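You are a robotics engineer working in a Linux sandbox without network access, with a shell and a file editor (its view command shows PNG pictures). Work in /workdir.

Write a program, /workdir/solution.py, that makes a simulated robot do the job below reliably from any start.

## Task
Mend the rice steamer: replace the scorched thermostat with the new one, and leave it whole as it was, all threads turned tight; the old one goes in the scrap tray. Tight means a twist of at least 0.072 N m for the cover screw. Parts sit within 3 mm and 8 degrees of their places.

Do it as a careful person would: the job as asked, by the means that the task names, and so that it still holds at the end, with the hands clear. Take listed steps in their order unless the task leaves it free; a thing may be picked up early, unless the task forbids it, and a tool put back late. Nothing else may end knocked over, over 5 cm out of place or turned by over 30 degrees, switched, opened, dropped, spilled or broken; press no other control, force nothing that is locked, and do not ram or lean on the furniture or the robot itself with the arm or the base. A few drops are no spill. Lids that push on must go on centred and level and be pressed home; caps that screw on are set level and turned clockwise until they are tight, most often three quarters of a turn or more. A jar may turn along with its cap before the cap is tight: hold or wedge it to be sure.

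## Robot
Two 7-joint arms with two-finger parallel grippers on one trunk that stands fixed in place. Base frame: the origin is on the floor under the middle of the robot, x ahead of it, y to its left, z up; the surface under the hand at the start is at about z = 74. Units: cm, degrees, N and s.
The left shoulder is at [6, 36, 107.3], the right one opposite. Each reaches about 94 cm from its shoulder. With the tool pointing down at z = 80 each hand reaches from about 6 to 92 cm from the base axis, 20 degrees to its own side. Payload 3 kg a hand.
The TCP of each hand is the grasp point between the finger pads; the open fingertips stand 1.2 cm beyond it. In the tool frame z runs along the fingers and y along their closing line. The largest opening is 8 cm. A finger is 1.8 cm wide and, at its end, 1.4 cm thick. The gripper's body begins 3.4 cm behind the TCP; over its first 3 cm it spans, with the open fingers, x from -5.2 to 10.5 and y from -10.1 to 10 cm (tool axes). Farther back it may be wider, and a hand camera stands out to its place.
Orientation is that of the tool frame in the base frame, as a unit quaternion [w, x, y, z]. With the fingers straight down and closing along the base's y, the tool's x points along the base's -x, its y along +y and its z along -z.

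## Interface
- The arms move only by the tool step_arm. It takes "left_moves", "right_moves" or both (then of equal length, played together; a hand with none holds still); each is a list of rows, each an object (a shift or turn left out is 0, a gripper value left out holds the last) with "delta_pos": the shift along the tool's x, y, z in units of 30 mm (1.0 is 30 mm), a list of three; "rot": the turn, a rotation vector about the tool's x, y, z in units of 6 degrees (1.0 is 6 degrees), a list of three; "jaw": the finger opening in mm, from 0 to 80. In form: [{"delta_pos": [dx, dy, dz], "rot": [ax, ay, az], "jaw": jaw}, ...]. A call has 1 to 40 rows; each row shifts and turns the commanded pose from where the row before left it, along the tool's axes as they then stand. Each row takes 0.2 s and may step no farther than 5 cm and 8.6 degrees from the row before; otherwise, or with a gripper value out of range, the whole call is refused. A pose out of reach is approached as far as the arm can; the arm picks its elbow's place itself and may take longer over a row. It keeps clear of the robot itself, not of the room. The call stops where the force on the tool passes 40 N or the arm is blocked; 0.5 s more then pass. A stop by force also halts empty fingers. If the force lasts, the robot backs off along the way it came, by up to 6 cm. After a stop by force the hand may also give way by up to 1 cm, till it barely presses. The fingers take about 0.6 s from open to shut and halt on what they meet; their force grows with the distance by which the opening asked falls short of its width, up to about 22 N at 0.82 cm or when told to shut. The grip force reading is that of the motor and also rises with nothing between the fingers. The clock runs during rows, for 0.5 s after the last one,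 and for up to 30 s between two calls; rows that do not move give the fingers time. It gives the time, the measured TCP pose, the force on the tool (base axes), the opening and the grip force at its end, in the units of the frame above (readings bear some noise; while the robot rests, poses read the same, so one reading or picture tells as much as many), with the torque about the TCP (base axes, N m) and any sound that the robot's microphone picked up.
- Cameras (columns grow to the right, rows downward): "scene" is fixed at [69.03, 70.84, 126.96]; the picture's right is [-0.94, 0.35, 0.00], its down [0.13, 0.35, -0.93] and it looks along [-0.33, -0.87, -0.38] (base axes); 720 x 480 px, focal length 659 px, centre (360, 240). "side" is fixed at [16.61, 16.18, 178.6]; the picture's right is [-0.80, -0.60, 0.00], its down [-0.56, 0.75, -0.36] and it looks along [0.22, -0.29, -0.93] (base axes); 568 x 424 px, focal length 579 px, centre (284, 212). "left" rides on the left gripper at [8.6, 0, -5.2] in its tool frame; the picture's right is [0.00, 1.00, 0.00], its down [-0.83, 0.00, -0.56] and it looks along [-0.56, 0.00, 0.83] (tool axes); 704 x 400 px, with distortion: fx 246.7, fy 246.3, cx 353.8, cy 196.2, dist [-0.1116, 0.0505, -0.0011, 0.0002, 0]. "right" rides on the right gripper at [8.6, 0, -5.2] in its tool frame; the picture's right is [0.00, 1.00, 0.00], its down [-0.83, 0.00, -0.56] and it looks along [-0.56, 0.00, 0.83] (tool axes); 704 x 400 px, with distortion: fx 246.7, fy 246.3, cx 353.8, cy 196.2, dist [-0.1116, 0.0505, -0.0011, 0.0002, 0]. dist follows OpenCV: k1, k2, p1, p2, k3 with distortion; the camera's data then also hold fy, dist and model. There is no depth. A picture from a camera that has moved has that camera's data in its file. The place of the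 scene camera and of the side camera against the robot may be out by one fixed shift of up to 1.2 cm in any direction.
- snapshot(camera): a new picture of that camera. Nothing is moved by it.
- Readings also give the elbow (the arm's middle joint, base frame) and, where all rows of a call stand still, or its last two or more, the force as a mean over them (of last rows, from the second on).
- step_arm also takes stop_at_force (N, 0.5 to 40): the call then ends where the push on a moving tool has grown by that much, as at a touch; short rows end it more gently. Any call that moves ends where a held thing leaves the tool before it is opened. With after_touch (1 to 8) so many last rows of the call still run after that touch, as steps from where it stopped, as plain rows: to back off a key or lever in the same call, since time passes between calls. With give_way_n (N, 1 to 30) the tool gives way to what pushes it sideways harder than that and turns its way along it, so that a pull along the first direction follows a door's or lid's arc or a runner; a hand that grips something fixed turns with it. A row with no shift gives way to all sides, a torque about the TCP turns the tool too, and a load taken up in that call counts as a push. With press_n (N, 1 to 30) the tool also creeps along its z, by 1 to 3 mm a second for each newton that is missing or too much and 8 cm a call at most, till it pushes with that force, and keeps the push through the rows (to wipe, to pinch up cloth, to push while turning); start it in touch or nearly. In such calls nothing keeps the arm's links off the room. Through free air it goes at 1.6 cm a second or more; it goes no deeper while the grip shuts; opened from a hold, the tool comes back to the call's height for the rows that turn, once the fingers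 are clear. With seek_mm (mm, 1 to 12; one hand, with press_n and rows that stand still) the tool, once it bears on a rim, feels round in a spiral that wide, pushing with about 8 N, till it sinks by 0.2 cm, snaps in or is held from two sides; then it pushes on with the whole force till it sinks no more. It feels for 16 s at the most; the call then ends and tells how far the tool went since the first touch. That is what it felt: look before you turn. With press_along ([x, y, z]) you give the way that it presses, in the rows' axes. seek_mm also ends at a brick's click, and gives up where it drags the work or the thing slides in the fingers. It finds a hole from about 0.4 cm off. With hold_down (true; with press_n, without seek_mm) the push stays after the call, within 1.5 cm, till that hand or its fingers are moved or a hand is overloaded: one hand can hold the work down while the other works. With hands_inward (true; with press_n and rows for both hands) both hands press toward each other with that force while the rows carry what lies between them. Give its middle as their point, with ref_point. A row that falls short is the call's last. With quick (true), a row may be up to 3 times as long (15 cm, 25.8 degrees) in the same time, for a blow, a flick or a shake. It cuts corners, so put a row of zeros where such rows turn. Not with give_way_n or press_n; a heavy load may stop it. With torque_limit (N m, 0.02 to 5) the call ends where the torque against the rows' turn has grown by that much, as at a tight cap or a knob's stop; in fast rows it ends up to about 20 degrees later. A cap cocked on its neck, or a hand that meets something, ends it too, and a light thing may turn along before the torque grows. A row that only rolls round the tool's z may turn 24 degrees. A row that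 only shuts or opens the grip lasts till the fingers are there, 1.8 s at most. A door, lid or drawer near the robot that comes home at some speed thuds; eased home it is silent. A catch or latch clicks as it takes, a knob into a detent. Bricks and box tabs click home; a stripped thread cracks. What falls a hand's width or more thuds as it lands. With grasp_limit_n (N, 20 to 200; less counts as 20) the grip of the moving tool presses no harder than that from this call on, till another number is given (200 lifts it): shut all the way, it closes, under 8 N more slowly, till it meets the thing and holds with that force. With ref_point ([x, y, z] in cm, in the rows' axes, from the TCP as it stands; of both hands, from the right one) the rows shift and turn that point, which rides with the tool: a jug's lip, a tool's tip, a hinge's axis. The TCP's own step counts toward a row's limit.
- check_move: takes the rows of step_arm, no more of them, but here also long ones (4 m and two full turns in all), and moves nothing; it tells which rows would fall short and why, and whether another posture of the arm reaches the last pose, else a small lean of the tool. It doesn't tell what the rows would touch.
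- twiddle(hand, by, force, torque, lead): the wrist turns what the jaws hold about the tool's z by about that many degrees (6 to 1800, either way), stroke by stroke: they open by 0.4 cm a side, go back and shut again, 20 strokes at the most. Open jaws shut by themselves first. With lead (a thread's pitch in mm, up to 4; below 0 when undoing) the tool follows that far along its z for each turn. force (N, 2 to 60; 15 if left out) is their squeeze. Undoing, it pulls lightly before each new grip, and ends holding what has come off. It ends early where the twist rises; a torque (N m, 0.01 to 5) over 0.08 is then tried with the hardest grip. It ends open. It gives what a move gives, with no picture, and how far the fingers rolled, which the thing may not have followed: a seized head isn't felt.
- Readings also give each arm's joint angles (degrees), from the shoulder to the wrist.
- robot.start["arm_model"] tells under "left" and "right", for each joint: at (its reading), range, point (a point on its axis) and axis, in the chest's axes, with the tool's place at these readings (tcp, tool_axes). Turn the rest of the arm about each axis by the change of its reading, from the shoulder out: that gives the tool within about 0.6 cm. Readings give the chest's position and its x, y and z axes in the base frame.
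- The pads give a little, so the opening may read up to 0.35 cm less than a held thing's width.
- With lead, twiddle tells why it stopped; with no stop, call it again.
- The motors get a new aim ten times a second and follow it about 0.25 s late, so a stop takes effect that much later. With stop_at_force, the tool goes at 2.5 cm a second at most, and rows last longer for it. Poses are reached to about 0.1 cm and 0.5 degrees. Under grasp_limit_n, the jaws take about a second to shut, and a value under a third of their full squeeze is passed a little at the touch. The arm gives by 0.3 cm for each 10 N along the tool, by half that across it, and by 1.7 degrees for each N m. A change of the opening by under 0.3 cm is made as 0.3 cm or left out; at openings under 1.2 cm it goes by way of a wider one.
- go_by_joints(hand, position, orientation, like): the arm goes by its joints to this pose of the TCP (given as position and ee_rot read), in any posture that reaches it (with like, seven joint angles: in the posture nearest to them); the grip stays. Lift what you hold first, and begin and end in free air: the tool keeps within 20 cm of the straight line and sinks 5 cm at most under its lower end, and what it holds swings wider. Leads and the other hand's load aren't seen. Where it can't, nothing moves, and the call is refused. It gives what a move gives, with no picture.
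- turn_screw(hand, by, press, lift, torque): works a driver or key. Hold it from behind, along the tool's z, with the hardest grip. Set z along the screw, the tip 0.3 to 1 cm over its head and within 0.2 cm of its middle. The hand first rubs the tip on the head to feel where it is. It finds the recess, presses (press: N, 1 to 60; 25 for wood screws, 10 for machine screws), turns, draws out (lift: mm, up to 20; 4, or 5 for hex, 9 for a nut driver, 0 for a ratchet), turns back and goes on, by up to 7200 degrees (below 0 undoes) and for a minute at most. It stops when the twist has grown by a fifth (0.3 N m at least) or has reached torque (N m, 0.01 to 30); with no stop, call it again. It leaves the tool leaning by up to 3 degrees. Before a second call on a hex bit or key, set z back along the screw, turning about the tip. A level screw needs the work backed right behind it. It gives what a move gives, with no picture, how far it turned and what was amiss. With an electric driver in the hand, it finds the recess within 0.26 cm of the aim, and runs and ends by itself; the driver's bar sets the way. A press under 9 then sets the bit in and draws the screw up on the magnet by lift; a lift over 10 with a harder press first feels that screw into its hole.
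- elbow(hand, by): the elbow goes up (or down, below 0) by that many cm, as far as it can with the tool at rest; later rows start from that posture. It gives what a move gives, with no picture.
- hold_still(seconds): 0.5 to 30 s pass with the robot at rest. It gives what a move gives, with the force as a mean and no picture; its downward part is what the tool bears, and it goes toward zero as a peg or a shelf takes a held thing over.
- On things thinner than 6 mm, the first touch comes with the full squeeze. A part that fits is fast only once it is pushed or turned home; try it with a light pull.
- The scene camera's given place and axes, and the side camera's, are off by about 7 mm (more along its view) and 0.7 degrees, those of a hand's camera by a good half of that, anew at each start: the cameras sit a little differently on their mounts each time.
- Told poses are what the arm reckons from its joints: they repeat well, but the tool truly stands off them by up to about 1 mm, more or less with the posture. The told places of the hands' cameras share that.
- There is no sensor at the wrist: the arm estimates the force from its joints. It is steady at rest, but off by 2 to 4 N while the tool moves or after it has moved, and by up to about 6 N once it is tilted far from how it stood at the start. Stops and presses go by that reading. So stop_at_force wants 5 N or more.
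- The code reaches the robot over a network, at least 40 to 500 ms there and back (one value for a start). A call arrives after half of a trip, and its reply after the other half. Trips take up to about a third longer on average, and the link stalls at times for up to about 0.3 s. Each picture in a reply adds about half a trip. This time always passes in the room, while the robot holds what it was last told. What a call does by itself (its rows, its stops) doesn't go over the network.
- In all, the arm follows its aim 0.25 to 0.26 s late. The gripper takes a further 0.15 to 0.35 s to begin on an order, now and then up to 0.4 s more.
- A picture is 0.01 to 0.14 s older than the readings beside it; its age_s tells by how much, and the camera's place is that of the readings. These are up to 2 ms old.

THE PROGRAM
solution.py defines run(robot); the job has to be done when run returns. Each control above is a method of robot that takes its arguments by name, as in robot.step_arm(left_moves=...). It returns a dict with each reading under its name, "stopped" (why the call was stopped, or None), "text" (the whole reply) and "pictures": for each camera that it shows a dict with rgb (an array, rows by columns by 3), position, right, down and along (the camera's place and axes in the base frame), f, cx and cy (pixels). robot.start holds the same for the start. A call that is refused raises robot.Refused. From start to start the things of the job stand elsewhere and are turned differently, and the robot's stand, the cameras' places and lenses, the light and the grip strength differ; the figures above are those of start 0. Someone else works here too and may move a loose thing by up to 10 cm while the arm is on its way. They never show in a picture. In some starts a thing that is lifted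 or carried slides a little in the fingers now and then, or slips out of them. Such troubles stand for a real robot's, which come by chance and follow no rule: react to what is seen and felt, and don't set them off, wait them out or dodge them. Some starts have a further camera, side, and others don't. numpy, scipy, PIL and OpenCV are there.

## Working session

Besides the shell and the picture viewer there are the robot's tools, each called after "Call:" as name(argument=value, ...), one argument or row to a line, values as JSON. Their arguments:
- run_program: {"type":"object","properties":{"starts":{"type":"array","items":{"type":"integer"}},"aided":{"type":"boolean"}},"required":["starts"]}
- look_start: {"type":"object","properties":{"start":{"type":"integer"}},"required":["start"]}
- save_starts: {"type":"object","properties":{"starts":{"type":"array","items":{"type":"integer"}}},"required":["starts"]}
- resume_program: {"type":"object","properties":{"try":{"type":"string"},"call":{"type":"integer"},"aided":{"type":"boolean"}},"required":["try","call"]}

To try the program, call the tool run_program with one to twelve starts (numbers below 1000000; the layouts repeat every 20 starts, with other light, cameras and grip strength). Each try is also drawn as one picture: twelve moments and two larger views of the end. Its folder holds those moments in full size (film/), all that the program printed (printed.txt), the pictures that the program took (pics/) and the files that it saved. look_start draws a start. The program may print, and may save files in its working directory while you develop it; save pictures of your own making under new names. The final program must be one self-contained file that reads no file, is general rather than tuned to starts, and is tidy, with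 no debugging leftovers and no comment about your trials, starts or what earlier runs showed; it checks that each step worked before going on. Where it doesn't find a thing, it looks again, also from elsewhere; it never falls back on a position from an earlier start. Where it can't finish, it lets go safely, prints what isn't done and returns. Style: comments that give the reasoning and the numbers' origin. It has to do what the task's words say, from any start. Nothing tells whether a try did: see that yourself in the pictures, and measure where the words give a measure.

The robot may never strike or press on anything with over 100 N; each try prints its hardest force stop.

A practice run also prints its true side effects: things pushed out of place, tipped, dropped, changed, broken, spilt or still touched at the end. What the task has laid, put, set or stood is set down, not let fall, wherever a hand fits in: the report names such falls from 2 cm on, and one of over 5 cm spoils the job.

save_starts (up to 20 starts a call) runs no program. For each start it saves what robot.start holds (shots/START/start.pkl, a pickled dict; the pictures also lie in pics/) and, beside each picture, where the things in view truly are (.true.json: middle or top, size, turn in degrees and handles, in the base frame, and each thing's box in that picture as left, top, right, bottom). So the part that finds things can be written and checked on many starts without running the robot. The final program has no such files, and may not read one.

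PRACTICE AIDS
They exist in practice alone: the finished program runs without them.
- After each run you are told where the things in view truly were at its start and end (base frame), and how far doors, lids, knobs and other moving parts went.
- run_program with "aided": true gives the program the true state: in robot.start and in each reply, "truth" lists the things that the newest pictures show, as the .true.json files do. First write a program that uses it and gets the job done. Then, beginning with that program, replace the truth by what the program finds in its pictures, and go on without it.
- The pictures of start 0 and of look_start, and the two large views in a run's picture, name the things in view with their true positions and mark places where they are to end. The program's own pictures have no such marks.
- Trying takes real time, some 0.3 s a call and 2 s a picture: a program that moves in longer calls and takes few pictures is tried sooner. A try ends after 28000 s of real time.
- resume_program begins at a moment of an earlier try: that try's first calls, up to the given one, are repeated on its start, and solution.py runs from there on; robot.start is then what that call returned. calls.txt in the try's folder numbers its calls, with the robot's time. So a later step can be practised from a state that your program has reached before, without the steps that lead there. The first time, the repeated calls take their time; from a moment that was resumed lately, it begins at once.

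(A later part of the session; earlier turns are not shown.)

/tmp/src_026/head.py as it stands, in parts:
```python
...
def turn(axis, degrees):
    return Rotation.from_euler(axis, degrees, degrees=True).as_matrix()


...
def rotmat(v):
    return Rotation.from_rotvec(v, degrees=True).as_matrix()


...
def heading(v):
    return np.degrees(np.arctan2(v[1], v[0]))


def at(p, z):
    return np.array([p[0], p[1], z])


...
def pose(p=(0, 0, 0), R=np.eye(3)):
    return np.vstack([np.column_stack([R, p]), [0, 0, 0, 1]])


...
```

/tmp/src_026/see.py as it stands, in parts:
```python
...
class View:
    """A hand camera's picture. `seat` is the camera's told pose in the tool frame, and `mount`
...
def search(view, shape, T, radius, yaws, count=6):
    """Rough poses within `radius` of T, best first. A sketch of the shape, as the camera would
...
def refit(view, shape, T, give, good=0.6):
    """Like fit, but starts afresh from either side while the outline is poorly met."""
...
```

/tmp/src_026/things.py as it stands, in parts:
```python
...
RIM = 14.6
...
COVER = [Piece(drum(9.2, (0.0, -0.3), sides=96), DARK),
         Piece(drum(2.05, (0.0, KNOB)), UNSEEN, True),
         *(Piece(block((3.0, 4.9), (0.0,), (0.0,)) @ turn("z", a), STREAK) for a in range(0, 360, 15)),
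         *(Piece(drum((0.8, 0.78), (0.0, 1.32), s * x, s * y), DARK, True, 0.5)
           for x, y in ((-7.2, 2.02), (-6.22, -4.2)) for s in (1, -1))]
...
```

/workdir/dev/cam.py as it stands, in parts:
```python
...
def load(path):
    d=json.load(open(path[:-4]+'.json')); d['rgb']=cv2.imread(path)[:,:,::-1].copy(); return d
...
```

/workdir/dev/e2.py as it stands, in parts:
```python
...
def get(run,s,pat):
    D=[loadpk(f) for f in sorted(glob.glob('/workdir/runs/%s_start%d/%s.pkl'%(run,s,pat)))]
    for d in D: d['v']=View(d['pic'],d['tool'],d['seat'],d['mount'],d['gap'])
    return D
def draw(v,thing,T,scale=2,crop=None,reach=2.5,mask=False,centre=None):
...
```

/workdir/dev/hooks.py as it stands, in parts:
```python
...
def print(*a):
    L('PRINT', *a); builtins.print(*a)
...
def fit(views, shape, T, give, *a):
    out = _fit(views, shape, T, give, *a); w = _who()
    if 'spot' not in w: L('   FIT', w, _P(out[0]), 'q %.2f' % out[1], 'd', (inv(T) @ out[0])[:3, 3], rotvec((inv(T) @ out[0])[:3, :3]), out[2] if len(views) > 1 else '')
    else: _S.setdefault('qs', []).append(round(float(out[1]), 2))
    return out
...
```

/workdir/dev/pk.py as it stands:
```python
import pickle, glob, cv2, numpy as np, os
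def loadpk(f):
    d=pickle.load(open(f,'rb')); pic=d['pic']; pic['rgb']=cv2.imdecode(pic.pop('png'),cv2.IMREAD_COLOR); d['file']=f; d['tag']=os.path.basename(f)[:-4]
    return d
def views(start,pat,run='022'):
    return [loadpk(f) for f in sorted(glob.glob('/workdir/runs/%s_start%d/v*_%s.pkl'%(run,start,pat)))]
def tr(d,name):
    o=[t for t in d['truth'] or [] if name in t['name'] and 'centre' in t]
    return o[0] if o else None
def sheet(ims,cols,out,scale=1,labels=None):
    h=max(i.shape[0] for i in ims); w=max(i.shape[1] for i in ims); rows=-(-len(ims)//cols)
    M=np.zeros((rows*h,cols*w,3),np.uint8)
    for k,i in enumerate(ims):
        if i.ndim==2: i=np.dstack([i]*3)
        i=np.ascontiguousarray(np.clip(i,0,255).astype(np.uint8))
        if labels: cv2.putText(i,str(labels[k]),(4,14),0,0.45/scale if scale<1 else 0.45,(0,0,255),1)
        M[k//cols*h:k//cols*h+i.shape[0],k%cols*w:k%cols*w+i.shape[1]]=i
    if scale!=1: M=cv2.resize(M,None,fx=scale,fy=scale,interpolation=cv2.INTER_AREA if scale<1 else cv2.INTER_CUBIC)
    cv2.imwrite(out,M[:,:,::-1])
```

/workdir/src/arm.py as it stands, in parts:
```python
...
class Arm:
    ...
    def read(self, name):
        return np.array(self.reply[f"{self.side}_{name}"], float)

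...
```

```bash
cd /workdir && cat dev/e2.py; cat dev/brief.py; ls runs | tr '\n' ' '; ls runs/029_start100 | head -60; grep -E "FIT|STEP|PRINT" runs/029_start100/log.txt | head -40
```

```text
import sys; sys.path.insert(0,'/workdir/dev')
from pk import *
for f in ('head','see','things','arm','job'): exec(open('/workdir/src/%s.py'%f).read())
np.set_printoptions(precision=2,suppress=True,linewidth=200)
def get(run,s,pat):
    D=[loadpk(f) for f in sorted(glob.glob('/workdir/runs/%s_start%d/%s.pkl'%(run,s,pat)))]
    for d in D: d['v']=View(d['pic'],d['tool'],d['seat'],d['mount'],d['gap'])
    return D
def draw(v,thing,T,scale=2,crop=None,reach=2.5,mask=False,centre=None):
    im=cv2.resize(np.clip(v.rgb,0,255).astype(np.uint8),None,fx=scale,fy=scale,interpolation=cv2.INTER_CUBIC)
    if mask:
        m=cv2.resize(v.clear,None,fx=scale,fy=scale,interpolation=cv2.INTER_NEAREST); im[m==0]=im[m==0]*[1,0.6,1]
    P=np.zeros((0,2))
    if thing is not None:
        pts,n,uv,trust,w=v.edges(thing,T,reach); P=v.pixels(carry(T,pts)) if len(pts) else P
        for a,b,t in zip(P,uv,trust):
            ok=t>0.5 and np.linalg.norm(a-b)<1
            q=np.round((a+0.5)*scale-0.5).astype(int); cv2.circle(im,tuple(map(int,q)),1 if scale>2 else 0,(0,255,255) if ok else (255,0,255),-1)
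    if crop:
        c=(v.pixels(centre) if centre is not None else v.pixels(T[:3,3]) if not len(P) else (P.min(0)+P.max(0))/2)*scale; w,h=crop
        im=cv2.getRectSubPix(im,(int(w*scale),int(h*scale)),(float(round(c[0])),float(round(c[1]))))
    return im
def top(v,c,half,cell,grid=1):
    g,im,ok=v.from_above(np.array(c,float),half,cell); im=np.clip(im,0,255).astype(np.uint8)[::-1].copy(); n=im.shape[0]
    if grid:
        for x in np.arange(-int(half/grid)*grid,half,grid):
            for y in np.arange(-int(half/grid)*grid,half,grid):
                cv2.circle(im,(int(round((x+half)/cell)),n-1-int(round((y+half)/cell))),2 if abs(x)<1e-6 or abs(y)<1e-6 else 1,(0,255,255),-1)
    return im
import pickle
MOUNTS=pickle.load(open('/workdir/dev/mounts.pkl','rb'))
def old(s,pat,floor=75.2):
    D=views(s,pat,'022')
    for d in D:
        pic=d['pic']; tool=pose(d['p']-floor*UP,d['R']); lens=pose(pic['position']-floor*UP,np.column_stack([pic[k] for k in('right','down','along')]))
        d['tool']=tool; d['seat']=inv(tool)@lens; d['mount']=np.array(MOUNTS[s,d['side'][0]][0]); d['v']=View(pic,tool,d['seat'],d['mount'],d['gap'])
    return D
import sys,glob,re,numpy as np
run=sys.argv[1]
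for d in sorted(glob.glob('/workdir/runs/%s_start*'%run),key=lambda s:int(s.split('start')[1])):
    try: L=open(d+'/log.txt').read().split('\n')
    except Exception: continue
    print('==',d.split('/')[-1],[l for l in L if ' END ' in l])
    q={}
    for l in L:
        m=re.search(r'SPOT (.*?) \[.*moved ([\d.]+) \[(.*?)\]',l)
        if m:
            v=max(map(float,m[3].split(','))); q[m[1]]=min(q.get(m[1],1),v)
            if float(m[2])>1.3 and int(l[:5])>115: print('  MOVED',l[:110])
        m=re.search(r'FIT \S*?(\w+) \[.* q ([\d.]+)',l)
        if m and not (m[1]=='calibrate' and float(m[2])<0.3): q['f_'+m[1]]=min(q.get('f_'+m[1],1),float(m[2]))
        if 'LEANT' in l or 'MISS' in l or ('PRINT' in l and 'mended' not in l) or 'SOUND' in l or 'Error' in l: print('  ',l[:170])
    print('  q',' '.join('%s %.2f'%(k[:8],v) for k,v in q.items()))
    if len(sys.argv)>2:
        o=''
        for l in L:
            if 'STEP undo' in l or 'STEP tighten' in l: o+=' |'
            if 'DEPTH' in l: o+=' %d'%round(100*float(l.split()[-1]))
            if 'ENTER' in l and float(l.split()[-1])-float(l.split()[-3])>=0.2: o+=' x'
        print('  d',o)
        print('  tipx max %.2f'%max([abs(float(re.search(r'tip \[ ?(\S+)',l)[1])) for l in L if 'AIM' in l] or [0]),'touches',sum('feel_in/touch' in l for l in L),'tight',sum('twist n' in l for l in L),'elbow y r %d l %d'%tuple(max([abs(int(re.search(r' E\[ *\S+ +(\S+)',l)[1])) for l in L if l[10:12]==k+' ' and ' E[' in l] or [0]) for k in 'rl'))
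002_start0 003_start0 004_start0 005_start0 006_start0 007_start0 008_start0 009_start0 010_start0 011_start0 012_start0 013_start0 014_start0 015_start0 016_start0 017_start0 018_start0 018_start20 019_start0 020_start0 021_start0 022_start1 022_start10 022_start14 022_start18 022_start2 022_start3 022_start4 022_start5 022_start6 022_start7 022_start8 022_start9 023_start2 023_start9 024_start2 024_start7 025_start2 025_start5 025_start7 026_start1 026_start10 026_start11 026_start12 026_start13 026_start3 026_start4 026_start5 026_start6 026_start7 026_start8 026_start9 027_start10 028_start5 029_start100 029_start104 029_start105 029_start107 029_start110 029_start111 029_start114 029_start115 029_start116 029_start117 029_start118 029_start119 calls.txt
film
film.png
log.txt
pics
printed.txt
solution.py
v001_r_find-steamer_spot.pkl
v002_l_calibrate_spot.pkl
v003_l_calibrate_calibrate.pkl
v004_l_calibrate_calibrate.pkl
v005_l_calibrate_calibrate.pkl
v006_l_calibrate_calibrate.pkl
v007_l_calibrate_calibrate.pkl
v008_l_calibrate_calibrate.pkl
v009_l_survey_spot.pkl
v010_r_calibrate_spot.pkl
v011_r_calibrate_calibrate.pkl
v012_r_calibrate_calibrate.pkl
v013_r_calibrate_calibrate.pkl
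v014_r_calibrate_calibrate.pkl
v015_r_calibrate_calibrate.pkl
v016_r_calibrate_calibrate.pkl
v017_r_calibrate_spot.pkl
v018_r_calibrate_calibrate.pkl
v019_r_calibrate_calibrate.pkl
v020_r_calibrate_calibrate.pkl
v021_r_calibrate_calibrate.pkl
v022_r_calibrate_calibrate.pkl
v023_r_calibrate_calibrate.pkl
v024_r_calibrate_spot.pkl
v025_r_calibrate_calibrate.pkl
v026_r_calibrate_calibrate.pkl
v027_r_calibrate_calibrate.pkl
v028_r_calibrate_calibrate.pkl
v029_r_calibrate_calibrate.pkl
v030_r_calibrate_calibrate.pkl
v031_r_calibrate_spot.pkl
v032_r_calibrate_calibrate.pkl
v033_r_calibrate_calibrate.pkl
v034_r_calibrate_calibrate.pkl
v035_r_calibrate_calibrate.pkl
v036_r_calibrate_calibrate.pkl
v037_r_calibrate_calibrate.pkl
    0 STEP find_steamer [] floors 75.2 75.2
    6 STEP calibrate ['left'] floors 75.2 75.2
   43    FIT calibrate [47.84  8.48 14.9 ] y-0.1 l0.0 q 0.28 d [-0.01  0.19  0.  ] [ 0.  0. -0.] [ 0.05  0.23  0.26  0.33 -0.1  -0.02]
   43    FIT calibrate [47.84  8.49 14.9 ] y-0.1 l0.0 q 0.91 d [-0.  0.  0.] [0.   0.   0.01] [ 0.06  0.24  0.28  0.34 -0.14 -0.03]
   48 STEP survey ['left', 'cover rest'] floors 75.29 75.2
   51 STEP calibrate ['right'] floors 75.29 75.2
   86    FIT calibrate [47.61  8.53 14.9 ] y0.0 l0.0 q 0.00 d [0.44 0.28 0.  ] [0. 0. 0.] [-0.44  0.19  0.92 -0.22 -0.26 -0.19]
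   86    FIT calibrate [47.85  8.64 14.9 ] y0.1 l0.0 q 0.25 d [0.25 0.11 0.  ] [0.   0.   0.07] [-0.67  0.33  0.93 -0.22 -0.24 -0.08]
   91 PRINT Trying again: the views of the cover do not agree.
  120    FIT calibrate [47.49  8.46 14.9 ] y-0.0 l0.0 q 0.00 d [0.35 0.23 0.  ] [ 0.  0. -0.] [-0.29  0.16  0.91 -0.21 -0.27 -0.06]
  120    FIT calibrate [47.46  8.41 14.9 ] y0.1 l0.0 q 0.43 d [-0.03 -0.04  0.  ] [0.   0.   0.07] [-0.26  0.13  0.92 -0.2  -0.27 -0.06]
  126 PRINT Trying again: the views of the cover do not agree.
  154    FIT calibrate [47.56  8.48 14.9 ] y0.0 l0.0 q 0.00 d [0.41 0.23 0.  ] [0. 0. 0.] [-0.36  0.16  0.91 -0.32 -0.21  0.03]
  154    FIT calibrate [47.86  8.63 14.9 ] y0.1 l0.0 q 0.15 d [0.3  0.16 0.  ] [0.   0.   0.07] [-0.64  0.32  0.94 -0.26 -0.31 -0.08]
  160 PRINT Trying again: the views of the cover do not agree.
  189    FIT calibrate [47.59  8.51 14.9 ] y-0.0 l0.0 q 0.00 d [0.44 0.28 0.  ] [ 0.  0. -0.] [-0.38  0.19  0.95 -0.26 -0.32 -0.1 ]
  189    FIT calibrate [47.87  8.64 14.9 ] y0.1 l0.0 q 0.19 d [0.27 0.13 0.  ] [0.   0.   0.11] [-0.65  0.34  0.94 -0.18 -0.31 -0.1 ]
  194 PRINT Stopped: the views of the cover do not agree. Not done: gauge the right camera; find the tool and the parts; undo the first screw; undo the second screw; lay the screwdriver down; take off the cover; take out the lever; take out the spring; put the old thermostat in the tray; seat the new thermostat; put back the spring; put back the lever; put back the cover; tighten the first screw; tighten the second screw; put back the screwdriver.
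```

```bash
cd /workdir && cat dev/pk.py; cat > /tmp/c1.py <<'E'
exec(open('/workdir/dev/e2.py').read())
D=get('029',100,'v01[1-6]_r_calibrate_calibrate')
d=D[0]; T=d['things']['cover']; print(T[:3,3], d['floor'], [t for t in d['truth'] if 'cover' in t['name']][:2])
T=pose(at(T[:3,3],RIM+.3),turn('z',heading(T[:3,0])))
ims=[draw(d['v'],COVER,T,1) for d in D]
cv2.imwrite('/tmp/a.png',np.vstack([np.hstack(ims[i:i+2]) for i in (0,2,4)])[...,::-1])
E
python3 /tmp/c1.py
```

```text
import pickle, glob, cv2, numpy as np, os
def loadpk(f):
    d=pickle.load(open(f,'rb')); pic=d['pic']; pic['rgb']=cv2.imdecode(pic.pop('png'),cv2.IMREAD_COLOR); d['file']=f; d['tag']=os.path.basename(f)[:-4]
    return d
def views(start,pat,run='022'):
    return [loadpk(f) for f in sorted(glob.glob('/workdir/runs/%s_start%d/v*_%s.pkl'%(run,start,pat)))]
def tr(d,name):
    o=[t for t in d['truth'] or [] if name in t['name'] and 'centre' in t]
    return o[0] if o else None
def sheet(ims,cols,out,scale=1,labels=None):
    h=max(i.shape[0] for i in ims); w=max(i.shape[1] for i in ims); rows=-(-len(ims)//cols)
    M=np.zeros((rows*h,cols*w,3),np.uint8)
    for k,i in enumerate(ims):
        if i.ndim==2: i=np.dstack([i]*3)
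        i=np.ascontiguousarray(np.clip(i,0,255).astype(np.uint8))
        if labels: cv2.putText(i,str(labels[k]),(4,14),0,0.45/scale if scale<1 else 0.45,(0,0,255),1)
        M[k//cols*h:k//cols*h+i.shape[0],k%cols*w:k%cols*w+i.shape[1]]=i
    if scale!=1: M=cv2.resize(M,None,fx=scale,fy=scale,interpolation=cv2.INTER_AREA if scale<1 else cv2.INTER_CUBIC)
    cv2.imwrite(out,M[:,:,::-1])
[47.16  8.25 15.88] 75.28 [{'name': 'rice steamer bottom cover', 'centre': [47.8, 8.5, 90.7], 'size': [18.4, 18.4, 1.8], 'yaw': -90.0, 'tilt': 0, 'foot_top_z': [89.8, 91.6]}, {'name': 'cover screw', 'centre': [47.8, 16.1, 89.9], 'size': [0.9, 0.9, 1.2], 'yaw': -90.0, 'tilt': 0, 'foot_top_z': [89.3, 90.5]}]
```

View /tmp/a.png

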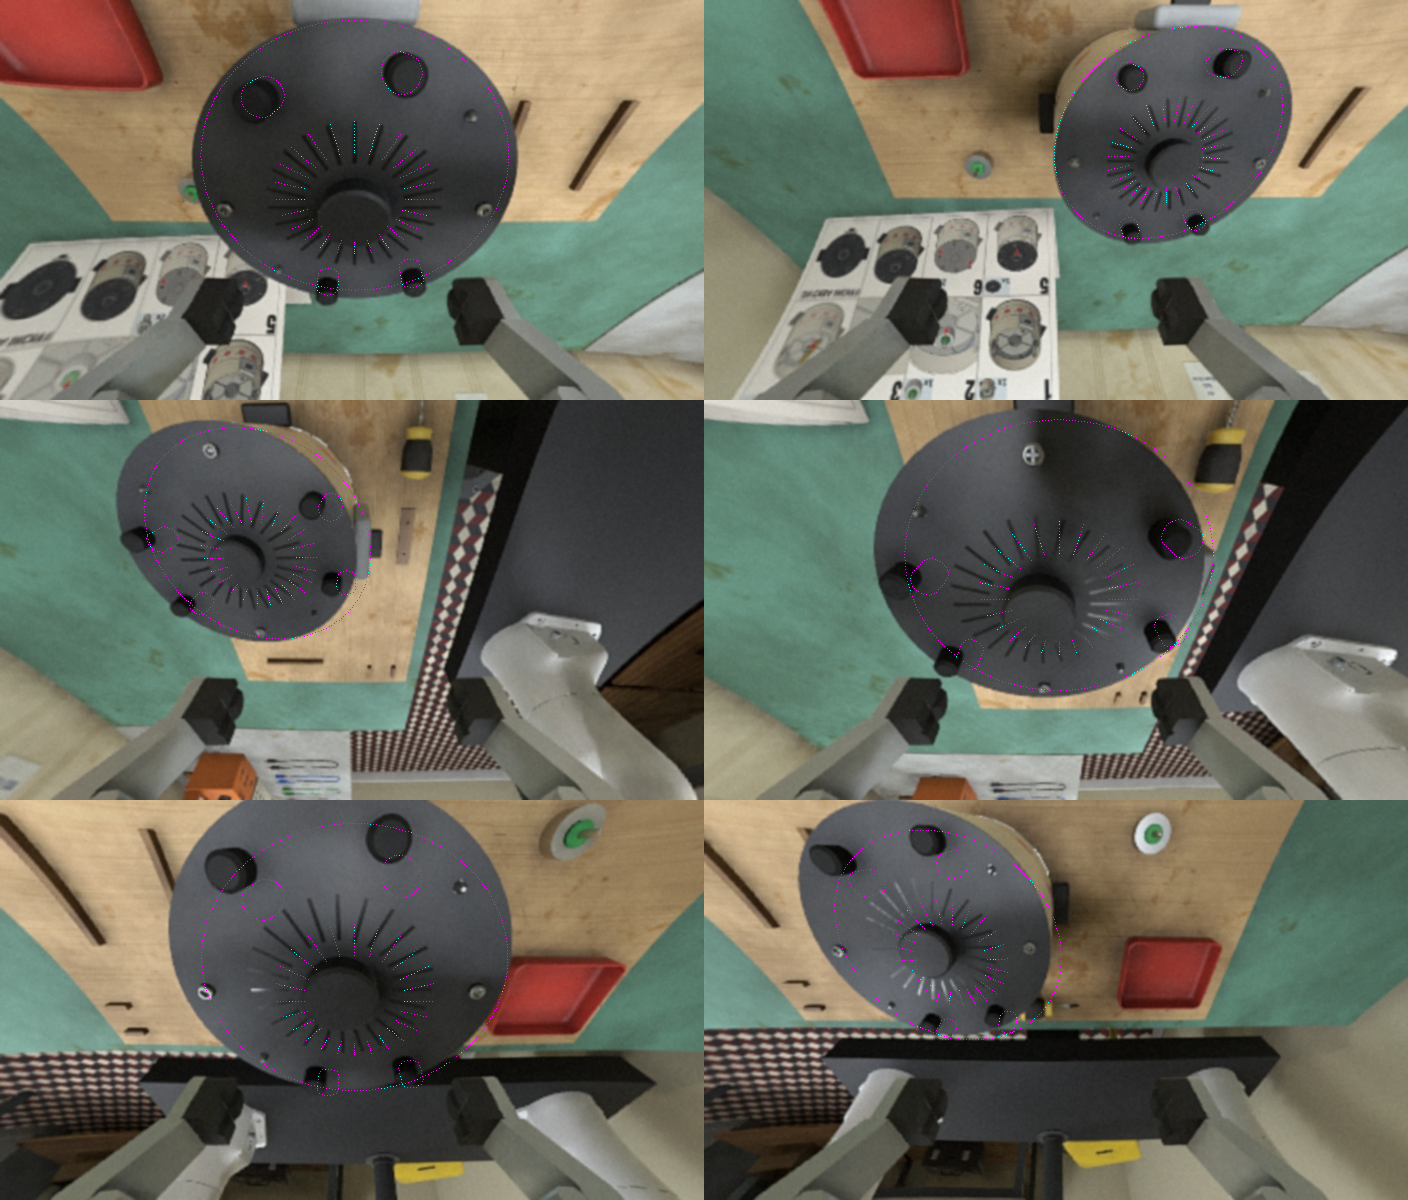

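```bash
cd /workdir && cat > /tmp/c2.py <<'E'
exec(open('/workdir/dev/e2.py').read())
import time,sys
def locate(view,T0,radius,sure=0.45):
    give=(1,1,0.7,3,3,5)
    T,support=refit(view,COVER,T0,give,sure)
    if support<0.85:
        fits=(fit([view],COVER,g,give)[:2] for g in search(view,COVER,T0,radius,range(-90,90,5)))
        other,better=max(fits,key=lambda r:r[1])
        if better>support+0.05: T,support=other,better
    return T,support
def A(views,T0):
    seen=[];T=T0;qs=[]
    for v in views:
        T1,q=locate(v,T,4.0); qs.append(q)
        if q>0.45: T=T1
        seen.append(T[:3,3]-[0,0,RIM+.3])
    M=np.vstack([np.hstack([np.eye(3)[:,:2],-v.tool[:3,:3]]) for v in views])
    x=np.linalg.lstsq(M,np.concatenate(seen),rcond=None)[0]
    for v in views: v.mount=np.append(x[2:],[0,0,0])
    T=pose(at(x,RIM+.3),turn('z',heading(T[:3,0])))
    T=fit(views,COVER[:1],T,(1,1,0,0,0,0),12.0,[0.5]*6)[0]
    return fit(views,COVER,T,(1,1,0,0,0,3),4.0,[0.5]*6)+(min(qs),)
def B(views,T0):
    T=pose(at(T0[:3,3],RIM+.3),turn('z',heading(T0[:3,0])))
    for reach in (40.,12.): T=fit(views,COVER[:1],T,(1,1,0,0,0,0),reach,[0.5]*6)[0]
    return fit(views,COVER,T,(1,1,0,0,0,3),4.0,[0.5]*6)+(0,)
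def C(views,T0):
    T=pose(at(T0[:3,3],RIM+.3),turn('z',heading(T0[:3,0])))
    for n in (2,4,6):
        for v in views: v.mount=views[0].mount
        T=fit(views[:n],COVER[:1],T,(1,1,0,0,0,0),24.,[0.5]*6)[0]
    return fit(views,COVER,T,(1,1,0,0,0,3),4.0,[0.5]*6)+(0,)
rng=np.random.default_rng(int(sys.argv[1]))
for s in (100,110,118,104,105,107,111,114):
  for side in 'lr':
    D=get('029',s,'v*_%s_calibrate_calibrate'%side)[:6]; T0=D[0]['things']['cover']
    for k in range(2):
        e=np.zeros(6) if k==0 else rng.normal(size=6)*[.4,.4,.4,.4,.4,.4]
        out=''
        for f in (A,B,C):
            views=[View(d['pic'],d['tool'],pose(d['seat'][:3,3]+e[:3],rotmat(e[3:])@d['seat'][:3,:3]),np.zeros(6),d['gap']) for d in D]
            T1=T0 if k==0 else locate(views[0],T0,4)[0]
            t=time.time(); T,q,m,mq=f(views,T1); out+=' | %s q%.2f %.2f %.1fs'%(f.__name__,q,mq,time.time()-t)
            if f is A: out+=' %s %s'%(T[:2,3],m)
        print(s,side,out,flush=True)
E
timeout 550 python3 /tmp/c2.py 1
```

```text
100 l  | A q0.91 0.81 2.7s [47.84  8.49] [ 0.06  0.24  0.28  0.34 -0.14 -0.03] | B q0.91 0.00 1.1s | C q0.91 0.00 1.3s
100 l  | A q0.91 0.80 2.7s [47.84  8.49] [-0.08 -0.09  0.15  0.87 -0.5  -0.21] | B q0.91 0.00 1.2s | C q0.91 0.00 1.2s
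100 r  | A q0.92 0.85 2.3s [47.85  8.64] [-0.67  0.33  0.93 -0.22 -0.24 -0.08] | B q0.92 0.00 1.2s | C q0.92 0.00 1.2s
100 r  | A q0.92 0.85 2.2s [47.85  8.64] [-0.45  0.09  0.78 -0.34 -0.26 -0.29] | B q0.92 0.00 1.1s | C q0.92 0.00 1.2s
110 l  | A q0.91 0.80 2.7s [47.8   8.57] [ 0.29  0.12  0.05 -0.04 -0.18  0.1 ] | B q0.91 0.00 1.2s | C q0.91 0.00 1.1s
110 l  | A q0.92 0.81 4.0s [47.8   8.57] [ 0.58  0.19  0.25 -0.28 -0.2   0.21] | B q0.92 0.00 1.1s | C q0.92 0.00 1.2s
110 r  | A q0.89 0.42 9.4s [47.72  8.64] [-0.81 -0.27  0.23  0.03 -0.31 -0.13] | B q0.89 0.00 1.1s | C q0.90 0.00 1.1s
110 r  | A q0.90 0.82 3.2s [47.72  8.64] [-0.5  -0.16  0.23  0.14 -0.83 -0.53] | B q0.90 0.00 1.1s | C q0.90 0.00 1.1s
118 l  | A q0.92 0.86 2.3s [57.86  8.52] [-0.39  0.52  0.17 -0.21 -0.09 -0.22] | B q0.92 0.00 1.2s | C q0.92 0.00 1.2s
118 l  | A q0.92 0.40 9.2s [57.86  8.52] [ 0.7   1.28  0.24 -0.04 -0.18 -0.31] | B q0.92 0.00 1.1s | C q0.92 0.00 1.1s
118 r  | A q0.89 0.40 10.8s [57.99  8.52] [ 0.91  0.23 -0.78 -0.14  0.22  0.35] | B q0.89 0.00 1.3s | C q0.89 0.00 1.4s
118 r  | A q0.89 0.34 8.4s [57.99  8.52] [ 0.06  0.68 -0.63 -0.95 -0.04  0.09] | B q0.89 0.00 1.2s | C q0.89 0.00 1.2s
104 l  | A q0.91 0.85 2.8s [57.87 13.47] [-0.03  0.1   0.33  0.08 -0.16  0.48] | B q0.91 0.00 1.2s | C q0.91 0.00 1.3s
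104 l  | A q0.92 0.85 4.0s [57.87 13.47] [0.18 0.76 0.26 0.03 0.33 0.75] | B q0.92 0.00 1.4s | C q0.92 0.00 1.4s
104 r  | A q0.90 0.85 3.3s [57.88 13.48] [-0.35  0.28  0.17  0.05  0.16 -0.37] | B q0.90 0.00 1.4s | C q0.90 0.00 1.3s
104 r  | A q0.90 0.85 3.6s [57.88 13.48] [-0.32  0.66  0.21  0.02  0.14 -0.17] | B q0.90 0.00 1.3s | C q0.90 0.00 1.4s
105 l  | A q0.91 0.85 3.9s [52.81  8.52] [-0.45 -0.23  0.14  0.05 -1.03 -0.19] | B q0.91 0.00 1.4s | C q0.91 0.00 1.4s
105 l  | A q0.91 0.38 10.9s [52.81  8.52] [-0.69 -0.58  0.01  0.38 -1.32  0.01] | B q0.91 0.00 1.3s | C q0.91 0.00 1.4s
105 r  | A q0.89 0.81 3.2s [52.88  8.54] [ 0.33 -0.23 -0.3   0.11 -0.11 -0.02] | B q0.89 0.00 1.4s | C q0.89 0.00 1.4s
105 r  | A q0.89 0.81 3.2s [52.88  8.54] [-0.02  0.2  -0.67  0.12  0.39  0.11] | B q0.89 0.00 1.3s | C q0.89 0.00 1.4s
107 l  | A q0.90 0.81 3.2s [57.85 13.5 ] [ 0.03  0.02  0.35 -0.01 -0.15 -0.24] | B q0.90 0.00 1.3s | C q0.90 0.00 1.3s
107 l  | A q0.90 0.82 3.0s [57.85 13.5 ] [ 0.01 -0.09  0.74  0.43 -0.24 -0.05] | B q0.90 0.00 1.4s | C q0.90 0.00 1.4s
107 r  | A q0.87 0.78 5.5s [57.85 13.46] [ 0.19  0.29 -0.31 -0.21 -0.37 -0.17] | B q0.87 0.00 1.3s | C q0.87 0.00 1.4s
107 r  | A q0.87 0.79 5.3s [57.85 13.46] [ 0.09 -0.01  0.35 -0.32 -0.86 -0.05] | B q0.87 0.00 1.3s | C q0.87 0.00 1.4s
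111 l  | A q0.93 0.87 2.0s [52.77  3.51] [-0.26  0.27 -0.21 -0.11 -0.03  0.2 ] | B q0.93 0.00 1.4s | C q0.93 0.00 1.3s
111 l  | A q0.93 0.87 2.0s [52.77  3.51] [ 0.06 -0.03 -0.31 -0.47  0.11  0.79] | B q0.93 0.00 1.3s | C q0.93 0.00 1.2s
111 r  | A q0.91 0.84 2.8s [52.75  3.56] [-0.23  0.03  0.53 -0.05 -0.2  -0.13] | B q0.91 0.00 1.2s | C q0.91 0.00 1.3s
111 r  | A q0.91 0.84 2.9s [52.75  3.56] [-0.18  0.21  0.22 -0.13  0.46  0.35] | B q0.91 0.00 1.3s | C q0.91 0.00 1.2s
114 l  | A q0.90 0.85 2.7s [57.77  8.49] [-0.18  0.19 -0.16  0.16 -0.41  0.28] | B q0.90 0.00 1.2s | C q0.90 0.00 1.2s
114 l  | A q0.90 0.85 3.4s [57.77  8.49] [-0.53 -0.08  0.1   0.16 -0.58  0.09] | B q0.90 0.00 1.2s | C q0.90 0.00 1.2s
114 r  | A q0.88 0.40 9.0s [57.7   8.46] [ 0.28 -0.7  -0.09  0.45 -0.76 -0.22] | B q0.88 0.00 1.1s | C q0.88 0.00 1.1s
114 r  | A q0.88 0.39 9.9s [57.7   8.46] [-0.07 -0.8  -0.05  0.55 -1.19  0.68] | B q0.88 0.00 1.1s | C q0.88 0.00 1.1s
```

```bash
cd /workdir && python3 - <<'E'
s=open('/tmp/c2.py').read()
s=s[:s.index('rng=np')]+'''
def Dd(views,T0):
    T=pose(at(T0[:3,3],RIM+.3),turn('z',heading(T0[:3,0])))
    for reach in (60.,20.): T=fit(views,COVER[:1],T,(1,1,0,0,0,0),reach,[0.5]*6)[0]
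    return fit(views,COVER,T,(1,1,0,0,0,3),4.0,[0.5]*6)+(0,)
rng=np.random.default_rng(int(sys.argv[1]))
for s in eval(sys.argv[2]):
  for side in 'lr':
    D=get('029',s,'v*_%s_calibrate_calibrate'%side)[:6]; T0=D[0]['things']['cover']
    for k in range(3):
        e=rng.normal(size=6)*[.7,.7,.7,.6,.6,.6]
        out=''
        for f in (B,C,Dd):
            views=[View(d['pic'],d['tool'],pose(d['seat'][:3,3]+e[:3],rotmat(e[3:])@d['seat'][:3,:3]),np.zeros(6),d['gap']) for d in D]
            if f is B: T1=locate(views[0],T0,4)[0]
            T,q,m,mq=f(views,T1); out+=' | %s q%.2f'%(f.__name__,q)
        print(s,side,out,m,flush=True)
'''
open('/tmp/c3.py','w').write(s)
E
export OMP_NUM_THREADS=1; (timeout 550 python3 /tmp/c3.py 1 "(100,110,118,104,105,107)" > /tmp/o1 &  timeout 550 python3 /tmp/c3.py 2 "(111,114,115,116,117,119)" > /tmp/o2; wait); cat /tmp/o1 /tmp/o2 | awk '{bad=0; for(i=1;i<=NF;i++) if($i ~ /^q0\.[0-7]/) bad=1; if(bad) print; n++} END{print n}'
```

```text
100 r  | B q0.40 | C q0.45 | Dd q0.39 [-1.46  0.76  1.21 -1.41 -0.78 -0.76]
119 r  | B q0.73 | C q0.73 | Dd q0.73 [-1.3   1.59 -0.17  0.04 -1.14  0.16]
72
```

```bash
cd /workdir && grep -n "STEP scrap_old" -A40 runs/029_start111/log.txt | cut -c1-230 | grep -v LOOK | head -60
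```

```text
463:  651 STEP scrap_old [] floors 75.27 75.25
464-  655     l make_way/park/travel n17 [49.88 44.02 27.92] y-0.3 F [0.  0.9 0.9] Tz 0.16 gap 2.4 J7 -8.8 E[  6  37 140]  spring [49.9, 44.0, 102.4] y-90.0 t0  
465-  657     r scrap_old/pick/jaws n2 [ 49.95 -36.09  28.01] y0.3 F [ 0.9 -0.4  0.1] Tz 0.11 gap 4.83 J7 -18.7 E[  6 -25 138]    
466-  661     r pick/hover/travel n16 [53.1   3.45 17.78] y-0.5 F [-0.1  0.8  1.6] Tz 0.19 gap 4.83 J7 15.5 E[ 12 -13 130]    
468-  661   SPOT old thermostat [52.83  3.56 10.  ] y0.1 l0.0 moved 0.13 [0.68, 0.68, 0.17, 0.04, 0.17, 0.12, 0.06] 0.1s scorch [52.9, 3.5, 87.1] y-90.0 t0
469-  664     r lift/grasp/move n3 [52.85  3.5  14.76] y0.1 F [-1.7  0.   1.2] Tz 0.21 gap 4.83 J7 14.1 E[ 12 -12 129]    
470-  666     r grasp/settle/move n3 [52.79  3.63 14.66] y0.1 F [-0.2 -1.2  1.9] Tz 0.08 gap 4.83 J7 14.5 E[ 12 -12 129]    
471-  668     r lift/grasp/move n7 [52.89  3.52 12.26] y0.2 F [ 0.2 -0.8  3.2] Tz 0.28 gap 4.83 J7 12.7 E[ 13 -12 128]    
472-  669     r grasp/settle/move n3 [52.79  3.55 12.15] y0.2 F [ 0.6 -0.8  2.1] Tz 0.24 gap 4.83 J7 12.7 E[ 13 -11 128]    
473-  671     r grasp/close/jaws n2 [52.79  3.56 12.15] y0.2 F [ 0.5 -0.6  2. ] Tz 0.26 gap 4.77 J7 12.7 E[ 13 -11 128]    
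474-  672     r grasp/close/jaws n2 [52.79  3.56 12.15] y0.2 F [ 0.5 -0.6  2. ] Tz 0.24 gap 4.77 J7 12.7 E[ 13 -11 128]    
475-  673     r lift/grasp/close n1 [52.79  3.56 12.15] y0.2 F [ 0.5 -0.6  1.8] Tz 0.23 gap 4.77 J7 12.7 E[ 13 -11 128]    
476-  675     r lift/grasp/jaws n2 [52.79  3.55 12.15] y0.2 F [ 0.6 -0.6  1.9] Tz 0.24 gap 4.8 J7 12.7 E[ 13 -11 128]    
477-  677     r lift/grasp/move n5 [53.05  3.55 17.78] y-0.3 F [-0.2 -1.   0.3] Tz -0.03 gap 4.77 J7 15.7 E[ 12 -13 130]    
478-  677 PRINT Trying again: the fingers did not close on the old thermostat.
479-  678     r scrap_old/pick/jaws n2 [53.05  3.54 17.77] y-0.3 F [-0.2 -1.   0.4] Tz -0.03 gap 4.77 J7 15.7 E[ 12 -13 130]    
480-  680     r pick/hover/travel n5 [52.87  3.56 17.8 ] y-0.3 F [-0.3 -0.3  1.5] Tz -0.01 gap 4.77 J7 15.7 E[ 12 -13 130]    
482-  680   SPOT old thermostat [52.85  3.57 10.  ] y0.1 l0.0 moved 0.02 [0.68, 0.68, 0.14, 0.15, 0.06, 0.14, 0.1] 0.2s scorch [52.9, 3.5, 87.1] y-90.0 t0
483-  683     r lift/grasp/move n3 [52.83  3.56 14.67] y0.1 F [-1.2  1.2  2.6] Tz 0.22 gap 4.77 J7 14.3 E[ 12 -12 129]    
484-  686     r lift/grasp/move n7 [52.81  3.49 12.29] y0.1 F [-0.2 -2.1  3.2] Tz 0.25 gap 4.77 J7 12.9 E[ 13 -12 128]    
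485-  687     r grasp/settle/move n3 [52.83  3.55 12.3 ] y-0.0 F [-1.4 -2.6  5.7] Tz 0.16 gap 4.8 J7 12.9 E[ 13 -12 128]    
486-  689     r grasp/close/jaws n2 [52.84  3.58 12.31] y-0.1 F [-2.  -1.5  6. ] Tz 0.09 gap 3.81 J7 12.9 E[ 13 -12 128]    
487-  690     r grasp/close/jaws n2 [52.85  3.57 12.31] y-0.1 F [-2.2 -2.3  5.9] Tz 0.12 gap 3.69 J7 13.0 E[ 13 -12 128]    
488-  691     r lift/grasp/close n1 [52.85  3.57 12.31] y-0.1 F [-2.1 -2.3  5.9] Tz 0.12 gap 3.69 J7 13.0 E[ 13 -12 128]    
489-  693     r scrap_old/pick/lift n5 [52.86  3.64 12.94] y-0.1 F [ 0.1  0.2 -1.9] Tz -0.09 gap 3.69 J7 13.2 E[ 13 -12 128]  scorch [52.9, 3.5, 87.8] y-90.0 t0  
490-  695     r pick/lift/move n5 [52.88  3.57 15.25] y-0.1 F [ 1.4 -1.5 -1.2] Tz -0.06 gap 3.69 J7 14.3 E[ 12 -12 129]  scorch [52.9, 3.5, 90.1] y-90.0 t0  
491-  699     r scrap_old/hover/travel n15 [ 42.71 -22.     8.31] y-0.1 F [0.9 0.3 0.6] Tz 0.11 gap 3.69 J7 2.3 E[ 14 -27 138]  scorch [42.7, -22.0, 83.1] y-83.0 t1  
493-  699   SPOT scrap tray [ 43.01 -21.91   0.  ] y-90.4 l0.0 moved 0.30 [0.83, 0.13, 0.16, 0.14, 0.15, 0.3, 0.39] 0.3s scrap  [42.8, -22.0, 76.6] y-90.0 t0
494-  702     r scrap_old/set_down/travel n5 [ 43.04 -21.9    5.16] y-0.1 F [-0.1  0.5  1.4] Tz 0.13 gap 3.69 J7 -9.7 E[ 16 -23 136]  scorch [43.0, -21.9, 79.9] y-83.0 t1  
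495-  706     r scrap_old/set_down/touch n22 [ 43.04 -21.92   2.77] y-0.1 F [ 0.3 -0.9  2.9] Tz 0.1 gap 3.69 J7 -16.7 E[ 17 -21 134]  scorch [43.0, -22.0, 77.6] y-83.0 t0 STOP in row 1 the force on the tool changed by as much as w
496-  707     r scrap_old/set_down/touch n10 [ 43.04 -21.91   2.77] y-0.1 F [ 0.1 -0.5  2.2] Tz 0.04 gap 3.69 J7 -16.8 E[ 17 -21 134]  scorch [43.0, -21.9, 77.5] y-83.0 t0 STOP in row 2 the force on the tool changed by as much as 
497-  709     r set_down/release/jaws n2 [ 43.04 -21.91   2.77] y-0.1 F [ 0.1 -0.2  1.6] Tz 0.05 gap 4.77 J7 -16.8 E[ 17 -21 134]    
498-  710     r set_down/release/move n5 [ 42.99 -21.92   8.26] y-0.1 F [ 0.3  0.2 -0.9] Tz -0.01 gap 4.77 J7 0.0 E[ 14 -26 137]    
500-  710   SPOT old thermostat [ 43.03 -21.91   0.4 ] y-0.1 l0.0 moved 0.01 [0.66, 0.63, 0.19, 0.04, 0.12, 0.05, 0.23] 0.1s scorch [43.0, -21.9, 77.5] y-83.0 t0
501-  710 STEP put_in ['new thermostat'] floors 75.27 75.25
502-  712     r put_in/pick/jaws n2 [ 43.   -21.91   8.26] y-0.1 F [ 0.4  0.3 -0.8] Tz -0.01 gap 4.77 J7 0.0 E[ 14 -26 137]    
503-  716     r pick/hover/travel n20 [ 42.89 -22.03  21.97] y69.0 F [-0.5 -0.4 -1. ] Tz 0.06 gap 4.77 J7 -17.6 E[ 11 -53 135] LEANT  on something, up to 22 N chest position  STOP in row 1 the arm was blocked (forearm on something
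```

```bash
cd /workdir && python3 - <<'E'
import glob,re
for d in sorted(glob.glob('runs/029_start*')):
    prev={}
    for l in open(d+'/log.txt'):
        m=re.search(r'^ *(\d+) +([lr]) (\S+) n\d+ \[(.*?)\] y(\S+) .* J7 (\S+) E\[(.*?)\]',l)
        if not m: continue
        e=list(map(int,m[7].split())); y=float(m[5])
        if m[2]=='r' and abs(e[1])>=43 and abs(prev.get('e',[0,0])[1])<abs(e[1])-1: print(d[-3:],m[1],m[3],m[4],'yaw',prev.get('y'),'->',y,'J7',m[6],prev.get('e'),e)
        if m[2]=='r': prev={'e':e,'y':y}
E
```

```text
111 618 set_aside/set_down/travel  55.48 -28.34   3.83 yaw 0.0 -> -0.2 J7 39.7 [26, -33, 133] [27, -44, 131]
111 716 pick/hover/travel  42.89 -22.03  21.97 yaw -0.1 -> 69.0 J7 -17.6 [14, -26, 137] [11, -53, 135]
111 867 pick/hover/travel  55.6  -28.3    6.99 yaw -0.1 -> 0.2 J7 37.4 [6, -24, 138] [25, -45, 132]
115 617 set_aside/set_down/travel  59.69 -28.26   3.93 yaw 0.1 -> 0.1 J7 38.3 [26, -32, 133] [29, -45, 129]
```

```bash
cd /workdir && python3 - <<'E'
import glob,re
n=0
for d in sorted(glob.glob('runs/029_start*'))[1:]:
    prev={}
    for l in open(d+'/log.txt'):
        m=re.search(r'^ *(\d+) +([lr]) (\S+) n\d+ \[(.*?)\] y(\S+) .* J7 (\S+) E\[(.*?)\]',l)
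        if not m: continue
        e=list(map(int,m[7].split())); y=float(m[5]); p=[round(float(x)) for x in m[4].split()]
        if m[2]=='r' and prev and abs((y-prev['y']+180)%360-180)>30 and (d[-3:] in('111','104') or ('calib' not in m[3] and 'hand_over' not in m[3] and 'park' not in m[3])): print(d[-3:],m[1],m[3][:28].ljust(28),prev['p'],p,'yaw',prev.get('y'),'->',y,'J7',prev['j'],m[6],prev.get('e'),e)
        if m[2]=='r': prev={'e':e,'y':y,'p':p,'j':m[6]}
E
python3 - <<'E'
import pickle
s=pickle.load(open('/workdir/shots/0/start.pkl','rb')); import pprint; pprint.pprint(s['arm_model']['right'],width=200,compact=True)
E
```

```text
104 71 calibrate/travel             [58, 4, 28] [50, 13, 28] yaw -0.2 -> 90.0 J7 42.1 -33.7 [22, -26, 134] [22, -25, 134]
104 76 calibrate/travel             [58, 13, 22] [58, 13, 22] yaw 90.0 -> -180.0 J7 -37.1 -121.8 [27, -23, 128] [30, -25, 127]
104 83 calibrate/travel             [58, 4, 28] [58, 13, 27] yaw -180.0 -> 0.2 J7 -128.9 49.4 [26, -30, 133] [26, -22, 129]
104 94 pick/hover/travel            [61, -7, 28] [42, 2, 7] yaw -0.3 -> 89.7 J7 28.4 -31.2 [28, -29, 130] [24, -28, 133]
104 735 pick/hover/travel            [50, -36, 28] [54, 13, 20] yaw 89.7 -> 0.3 J7 -92.9 59.3 [5, -34, 140] [28, -25, 129]
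104 829 pick/hover/travel            [69, -7, 8] [65, 0, 8] yaw 0.5 -> 134.7 J7 42.2 -76.2 [35, -33, 123] [36, -34, 120]
104 848 put_in/hover/travel          [65, 0, 5] [58, 13, 18] yaw 135.1 -> 0.2 J7 -76.0 58.5 [37, -34, 118] [31, -24, 125]
104 1001 pick/hover/travel            [50, -36, 28] [42, 2, 7] yaw -0.0 -> 90.2 J7 -5.3 -36.3 [5, -33, 140] [23, -27, 133]
105 105 pick/hover/travel            [56, -11, 28] [37, -3, 7] yaw -0.0 -> 89.4 J7 25.4 -33.2 [23, -32, 135] [21, -29, 136]
105 552 pick/hover/travel            [50, -36, 28] [49, 9, 20] yaw 89.4 -> 0.1 J7 -95.3 64.0 [5, -32, 140] [27, -30, 132]
105 832 pick/hover/travel            [50, -36, 28] [37, -3, 7] yaw -0.5 -> 89.9 J7 -10.0 -30.6 [6, -30, 139] [22, -30, 135]
107 109 pick/hover/travel            [61, -7, 28] [42, 2, 7] yaw 0.3 -> 89.9 J7 28.0 -32.6 [28, -29, 130] [24, -27, 133]
107 589 pick/hover/travel            [50, -36, 28] [54, 13, 20] yaw 89.8 -> 0.5 J7 -93.9 60.3 [6, -34, 140] [29, -25, 128]
107 881 pick/hover/travel            [50, -36, 28] [42, 2, 7] yaw 0.5 -> 90.3 J7 -6.8 -35.5 [5, -32, 140] [24, -27, 133]
111 80 calibrate/travel             [52, -6, 28] [45, 4, 28] yaw -0.2 -> 90.0 J7 34.4 -43.1 [15, -31, 138] [13, -29, 138]
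111 87 calibrate/travel             [52, 3, 22] [53, 4, 22] yaw 90.0 -> 179.8 J7 -44.1 -130.3 [21, -27, 135] [22, -29, 135]
111 95 calibrate/travel             [53, -6, 28] [53, 4, 27] yaw -179.7 -> -0.2 J7 -145.0 46.0 [15, -31, 138] [20, -28, 136]
111 107 pick/hover/travel            [56, -17, 28] [37, -8, 7] yaw -0.2 -> 89.2 J7 20.1 -43.8 [22, -33, 136] [19, -31, 137]
111 598 pick/hover/travel            [50, -36, 28] [49, 3, 20] yaw 89.4 -> 0.1 J7 -97.7 61.1 [5, -31, 140] [25, -33, 134]
111 716 pick/hover/travel            [43, -22, 8] [43, -22, 22] yaw -0.1 -> 69.0 J7 0.0 -17.6 [14, -26, 137] [11, -53, 135]
111 743 put_in/hover/travel          [59, -13, 5] [53, 3, 18] yaw 90.0 -> 0.5 J7 -93.3 14.0 [22, -17, 128] [11, -13, 130]
111 965 pick/hover/travel            [50, -36, 28] [37, -8, 7] yaw -0.3 -> 89.1 J7 -13.7 -39.2 [6, -28, 139] [20, -32, 137]
114 103 pick/hover/travel            [61, -11, 28] [42, -3, 7] yaw 0.2 -> 89.8 J7 25.0 -36.5 [27, -32, 132] [23, -30, 134]
114 535 pick/hover/travel            [50, -36, 28] [54, 8, 20] yaw 89.8 -> 0.3 J7 -95.2 58.1 [6, -33, 140] [28, -28, 130]
114 810 pick/hover/travel            [50, -36, 28] [42, -3, 7] yaw 0.6 -> 89.9 J7 -10.9 -35.8 [5, -30, 139] [23, -30, 134]
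115 110 pick/hover/travel            [56, -16, 28] [37, -8, 7] yaw 0.2 -> 89.5 J7 19.7 -43.1 [22, -33, 136] [19, -31, 137]
115 598 pick/hover/travel            [50, -36, 28] [49, 4, 20] yaw 89.2 -> 0.2 J7 -97.2 61.0 [6, -31, 140] [25, -33, 134]
115 702 pick/hover/travel            [43, -22, 8] [59, -16, 8] yaw -0.5 -> 90.2 J7 42.0 -50.8 [19, -38, 137] [28, -36, 131]
115 721 put_in/hover/travel          [59, -16, 5] [53, 3, 18] yaw 89.8 -> -0.3 J7 -48.3 51.9 [30, -36, 130] [25, -29, 133]
115 892 pick/hover/travel            [50, -36, 28] [37, -8, 7] yaw -0.0 -> 89.8 J7 -2.4 -58.6 [5, -35, 140] [17, -28, 137]
116 94 pick/hover/travel            [56, -11, 28] [37, -3, 7] yaw 0.5 -> 89.5 J7 24.1 -31.9 [23, -32, 135] [21, -29, 136]
116 593 pick/hover/travel            [50, -36, 28] [49, 8, 20] yaw 89.6 -> 0.3 J7 -96.8 65.1 [5, -32, 140] [27, -30, 132]
116 840 pick/hover/travel            [50, -36, 28] [37, -3, 7] yaw 0.3 -> 89.7 J7 -12.0 -27.2 [6, -29, 139] [22, -30, 135]
117 102 pick/hover/travel            [56, -11, 28] [37, -3, 7] yaw -0.2 -> 89.9 J7 24.2 -34.9 [23, -32, 135] [20, -29, 136]
117 620 pick/hover/travel            [50, -36, 28] [49, 8, 20] yaw 89.8 -> -0.3 J7 -94.1 61.5 [5, -34, 140] [25, -29, 133]
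117 891 pick/hover/travel            [50, -36, 28] [36, -3, 7] yaw -0.2 -> 89.2 J7 -11.5 -26.7 [5, -29, 139] [21, -30, 136]
118 177 pick/hover/travel            [61, -11, 28] [42, -3, 7] yaw -0.2 -> 89.5 J7 25.6 -34.8 [27, -32, 132] [24, -30, 134]
118 672 pick/hover/travel            [50, -36, 28] [54, 8, 20] yaw 89.6 -> 0.1 J7 -96.1 60.6 [6, -32, 140] [29, -29, 130]
118 965 pick/hover/travel            [50, -36, 28] [42, -3, 7] yaw 0.2 -> 89.5 J7 -10.3 -35.6 [5, -30, 139] [24, -30, 134]
119 101 pick/hover/travel            [51, -6, 28] [32, 2, 7] yaw 0.0 -> 89.8 J7 29.5 -18.6 [21, -31, 136] [20, -27, 135]
119 520 pick/hover/travel            [50, -36, 28] [44, 13, 20] yaw 89.4 -> 0.1 J7 -93.0 68.5 [5, -34, 140] [25, -27, 132]
119 789 pick/hover/travel            [50, -36, 28] [32, 2, 7] yaw 0.5 -> 89.4 J7 -9.5 -13.6 [6, -30, 139] [21, -28, 135]
{'at': [14.78, -5.92, 5.53, 114.67, 0.6, 71.25, 20.11],
 'axis': [[0.0, 0.0, 1.0], [-0.2552, 0.9669, 0.0], [-0.0997, -0.0263, 0.9947], [-0.3467, 0.9379, -0.0099], [0.8891, 0.3252, -0.3219], [-0.3435, 0.9391, 0.0], [-0.0006, -0.0002, -1.0]],
 'point': [[6.0, -36.0, 0.0], [6.0, -36.0, 0.0], [2.85, -36.83, 31.43], [10.54, -33.98, 32.28], [47.15, -20.5, 27.73], [47.15, -20.5, 27.73], [55.41, -17.47, 17.02]],
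 'range': [[-164.0, 164.0], [-99.0, 99.0], [-164.0, 164.0], [6.0, 174.0], [-164.0, 164.0], [-33.0, 179.0], [-209.0, 119.0]],
 'slides': [False, False, False, False, False, False, False],
 'tcp': [55.41, -17.48, 7.02],
 'tool_axes': [[-1.0, 0.0004, 0.0006], [0.0004, 1.0, -0.0002], [-0.0006, -0.0002, -1.0]]}
```

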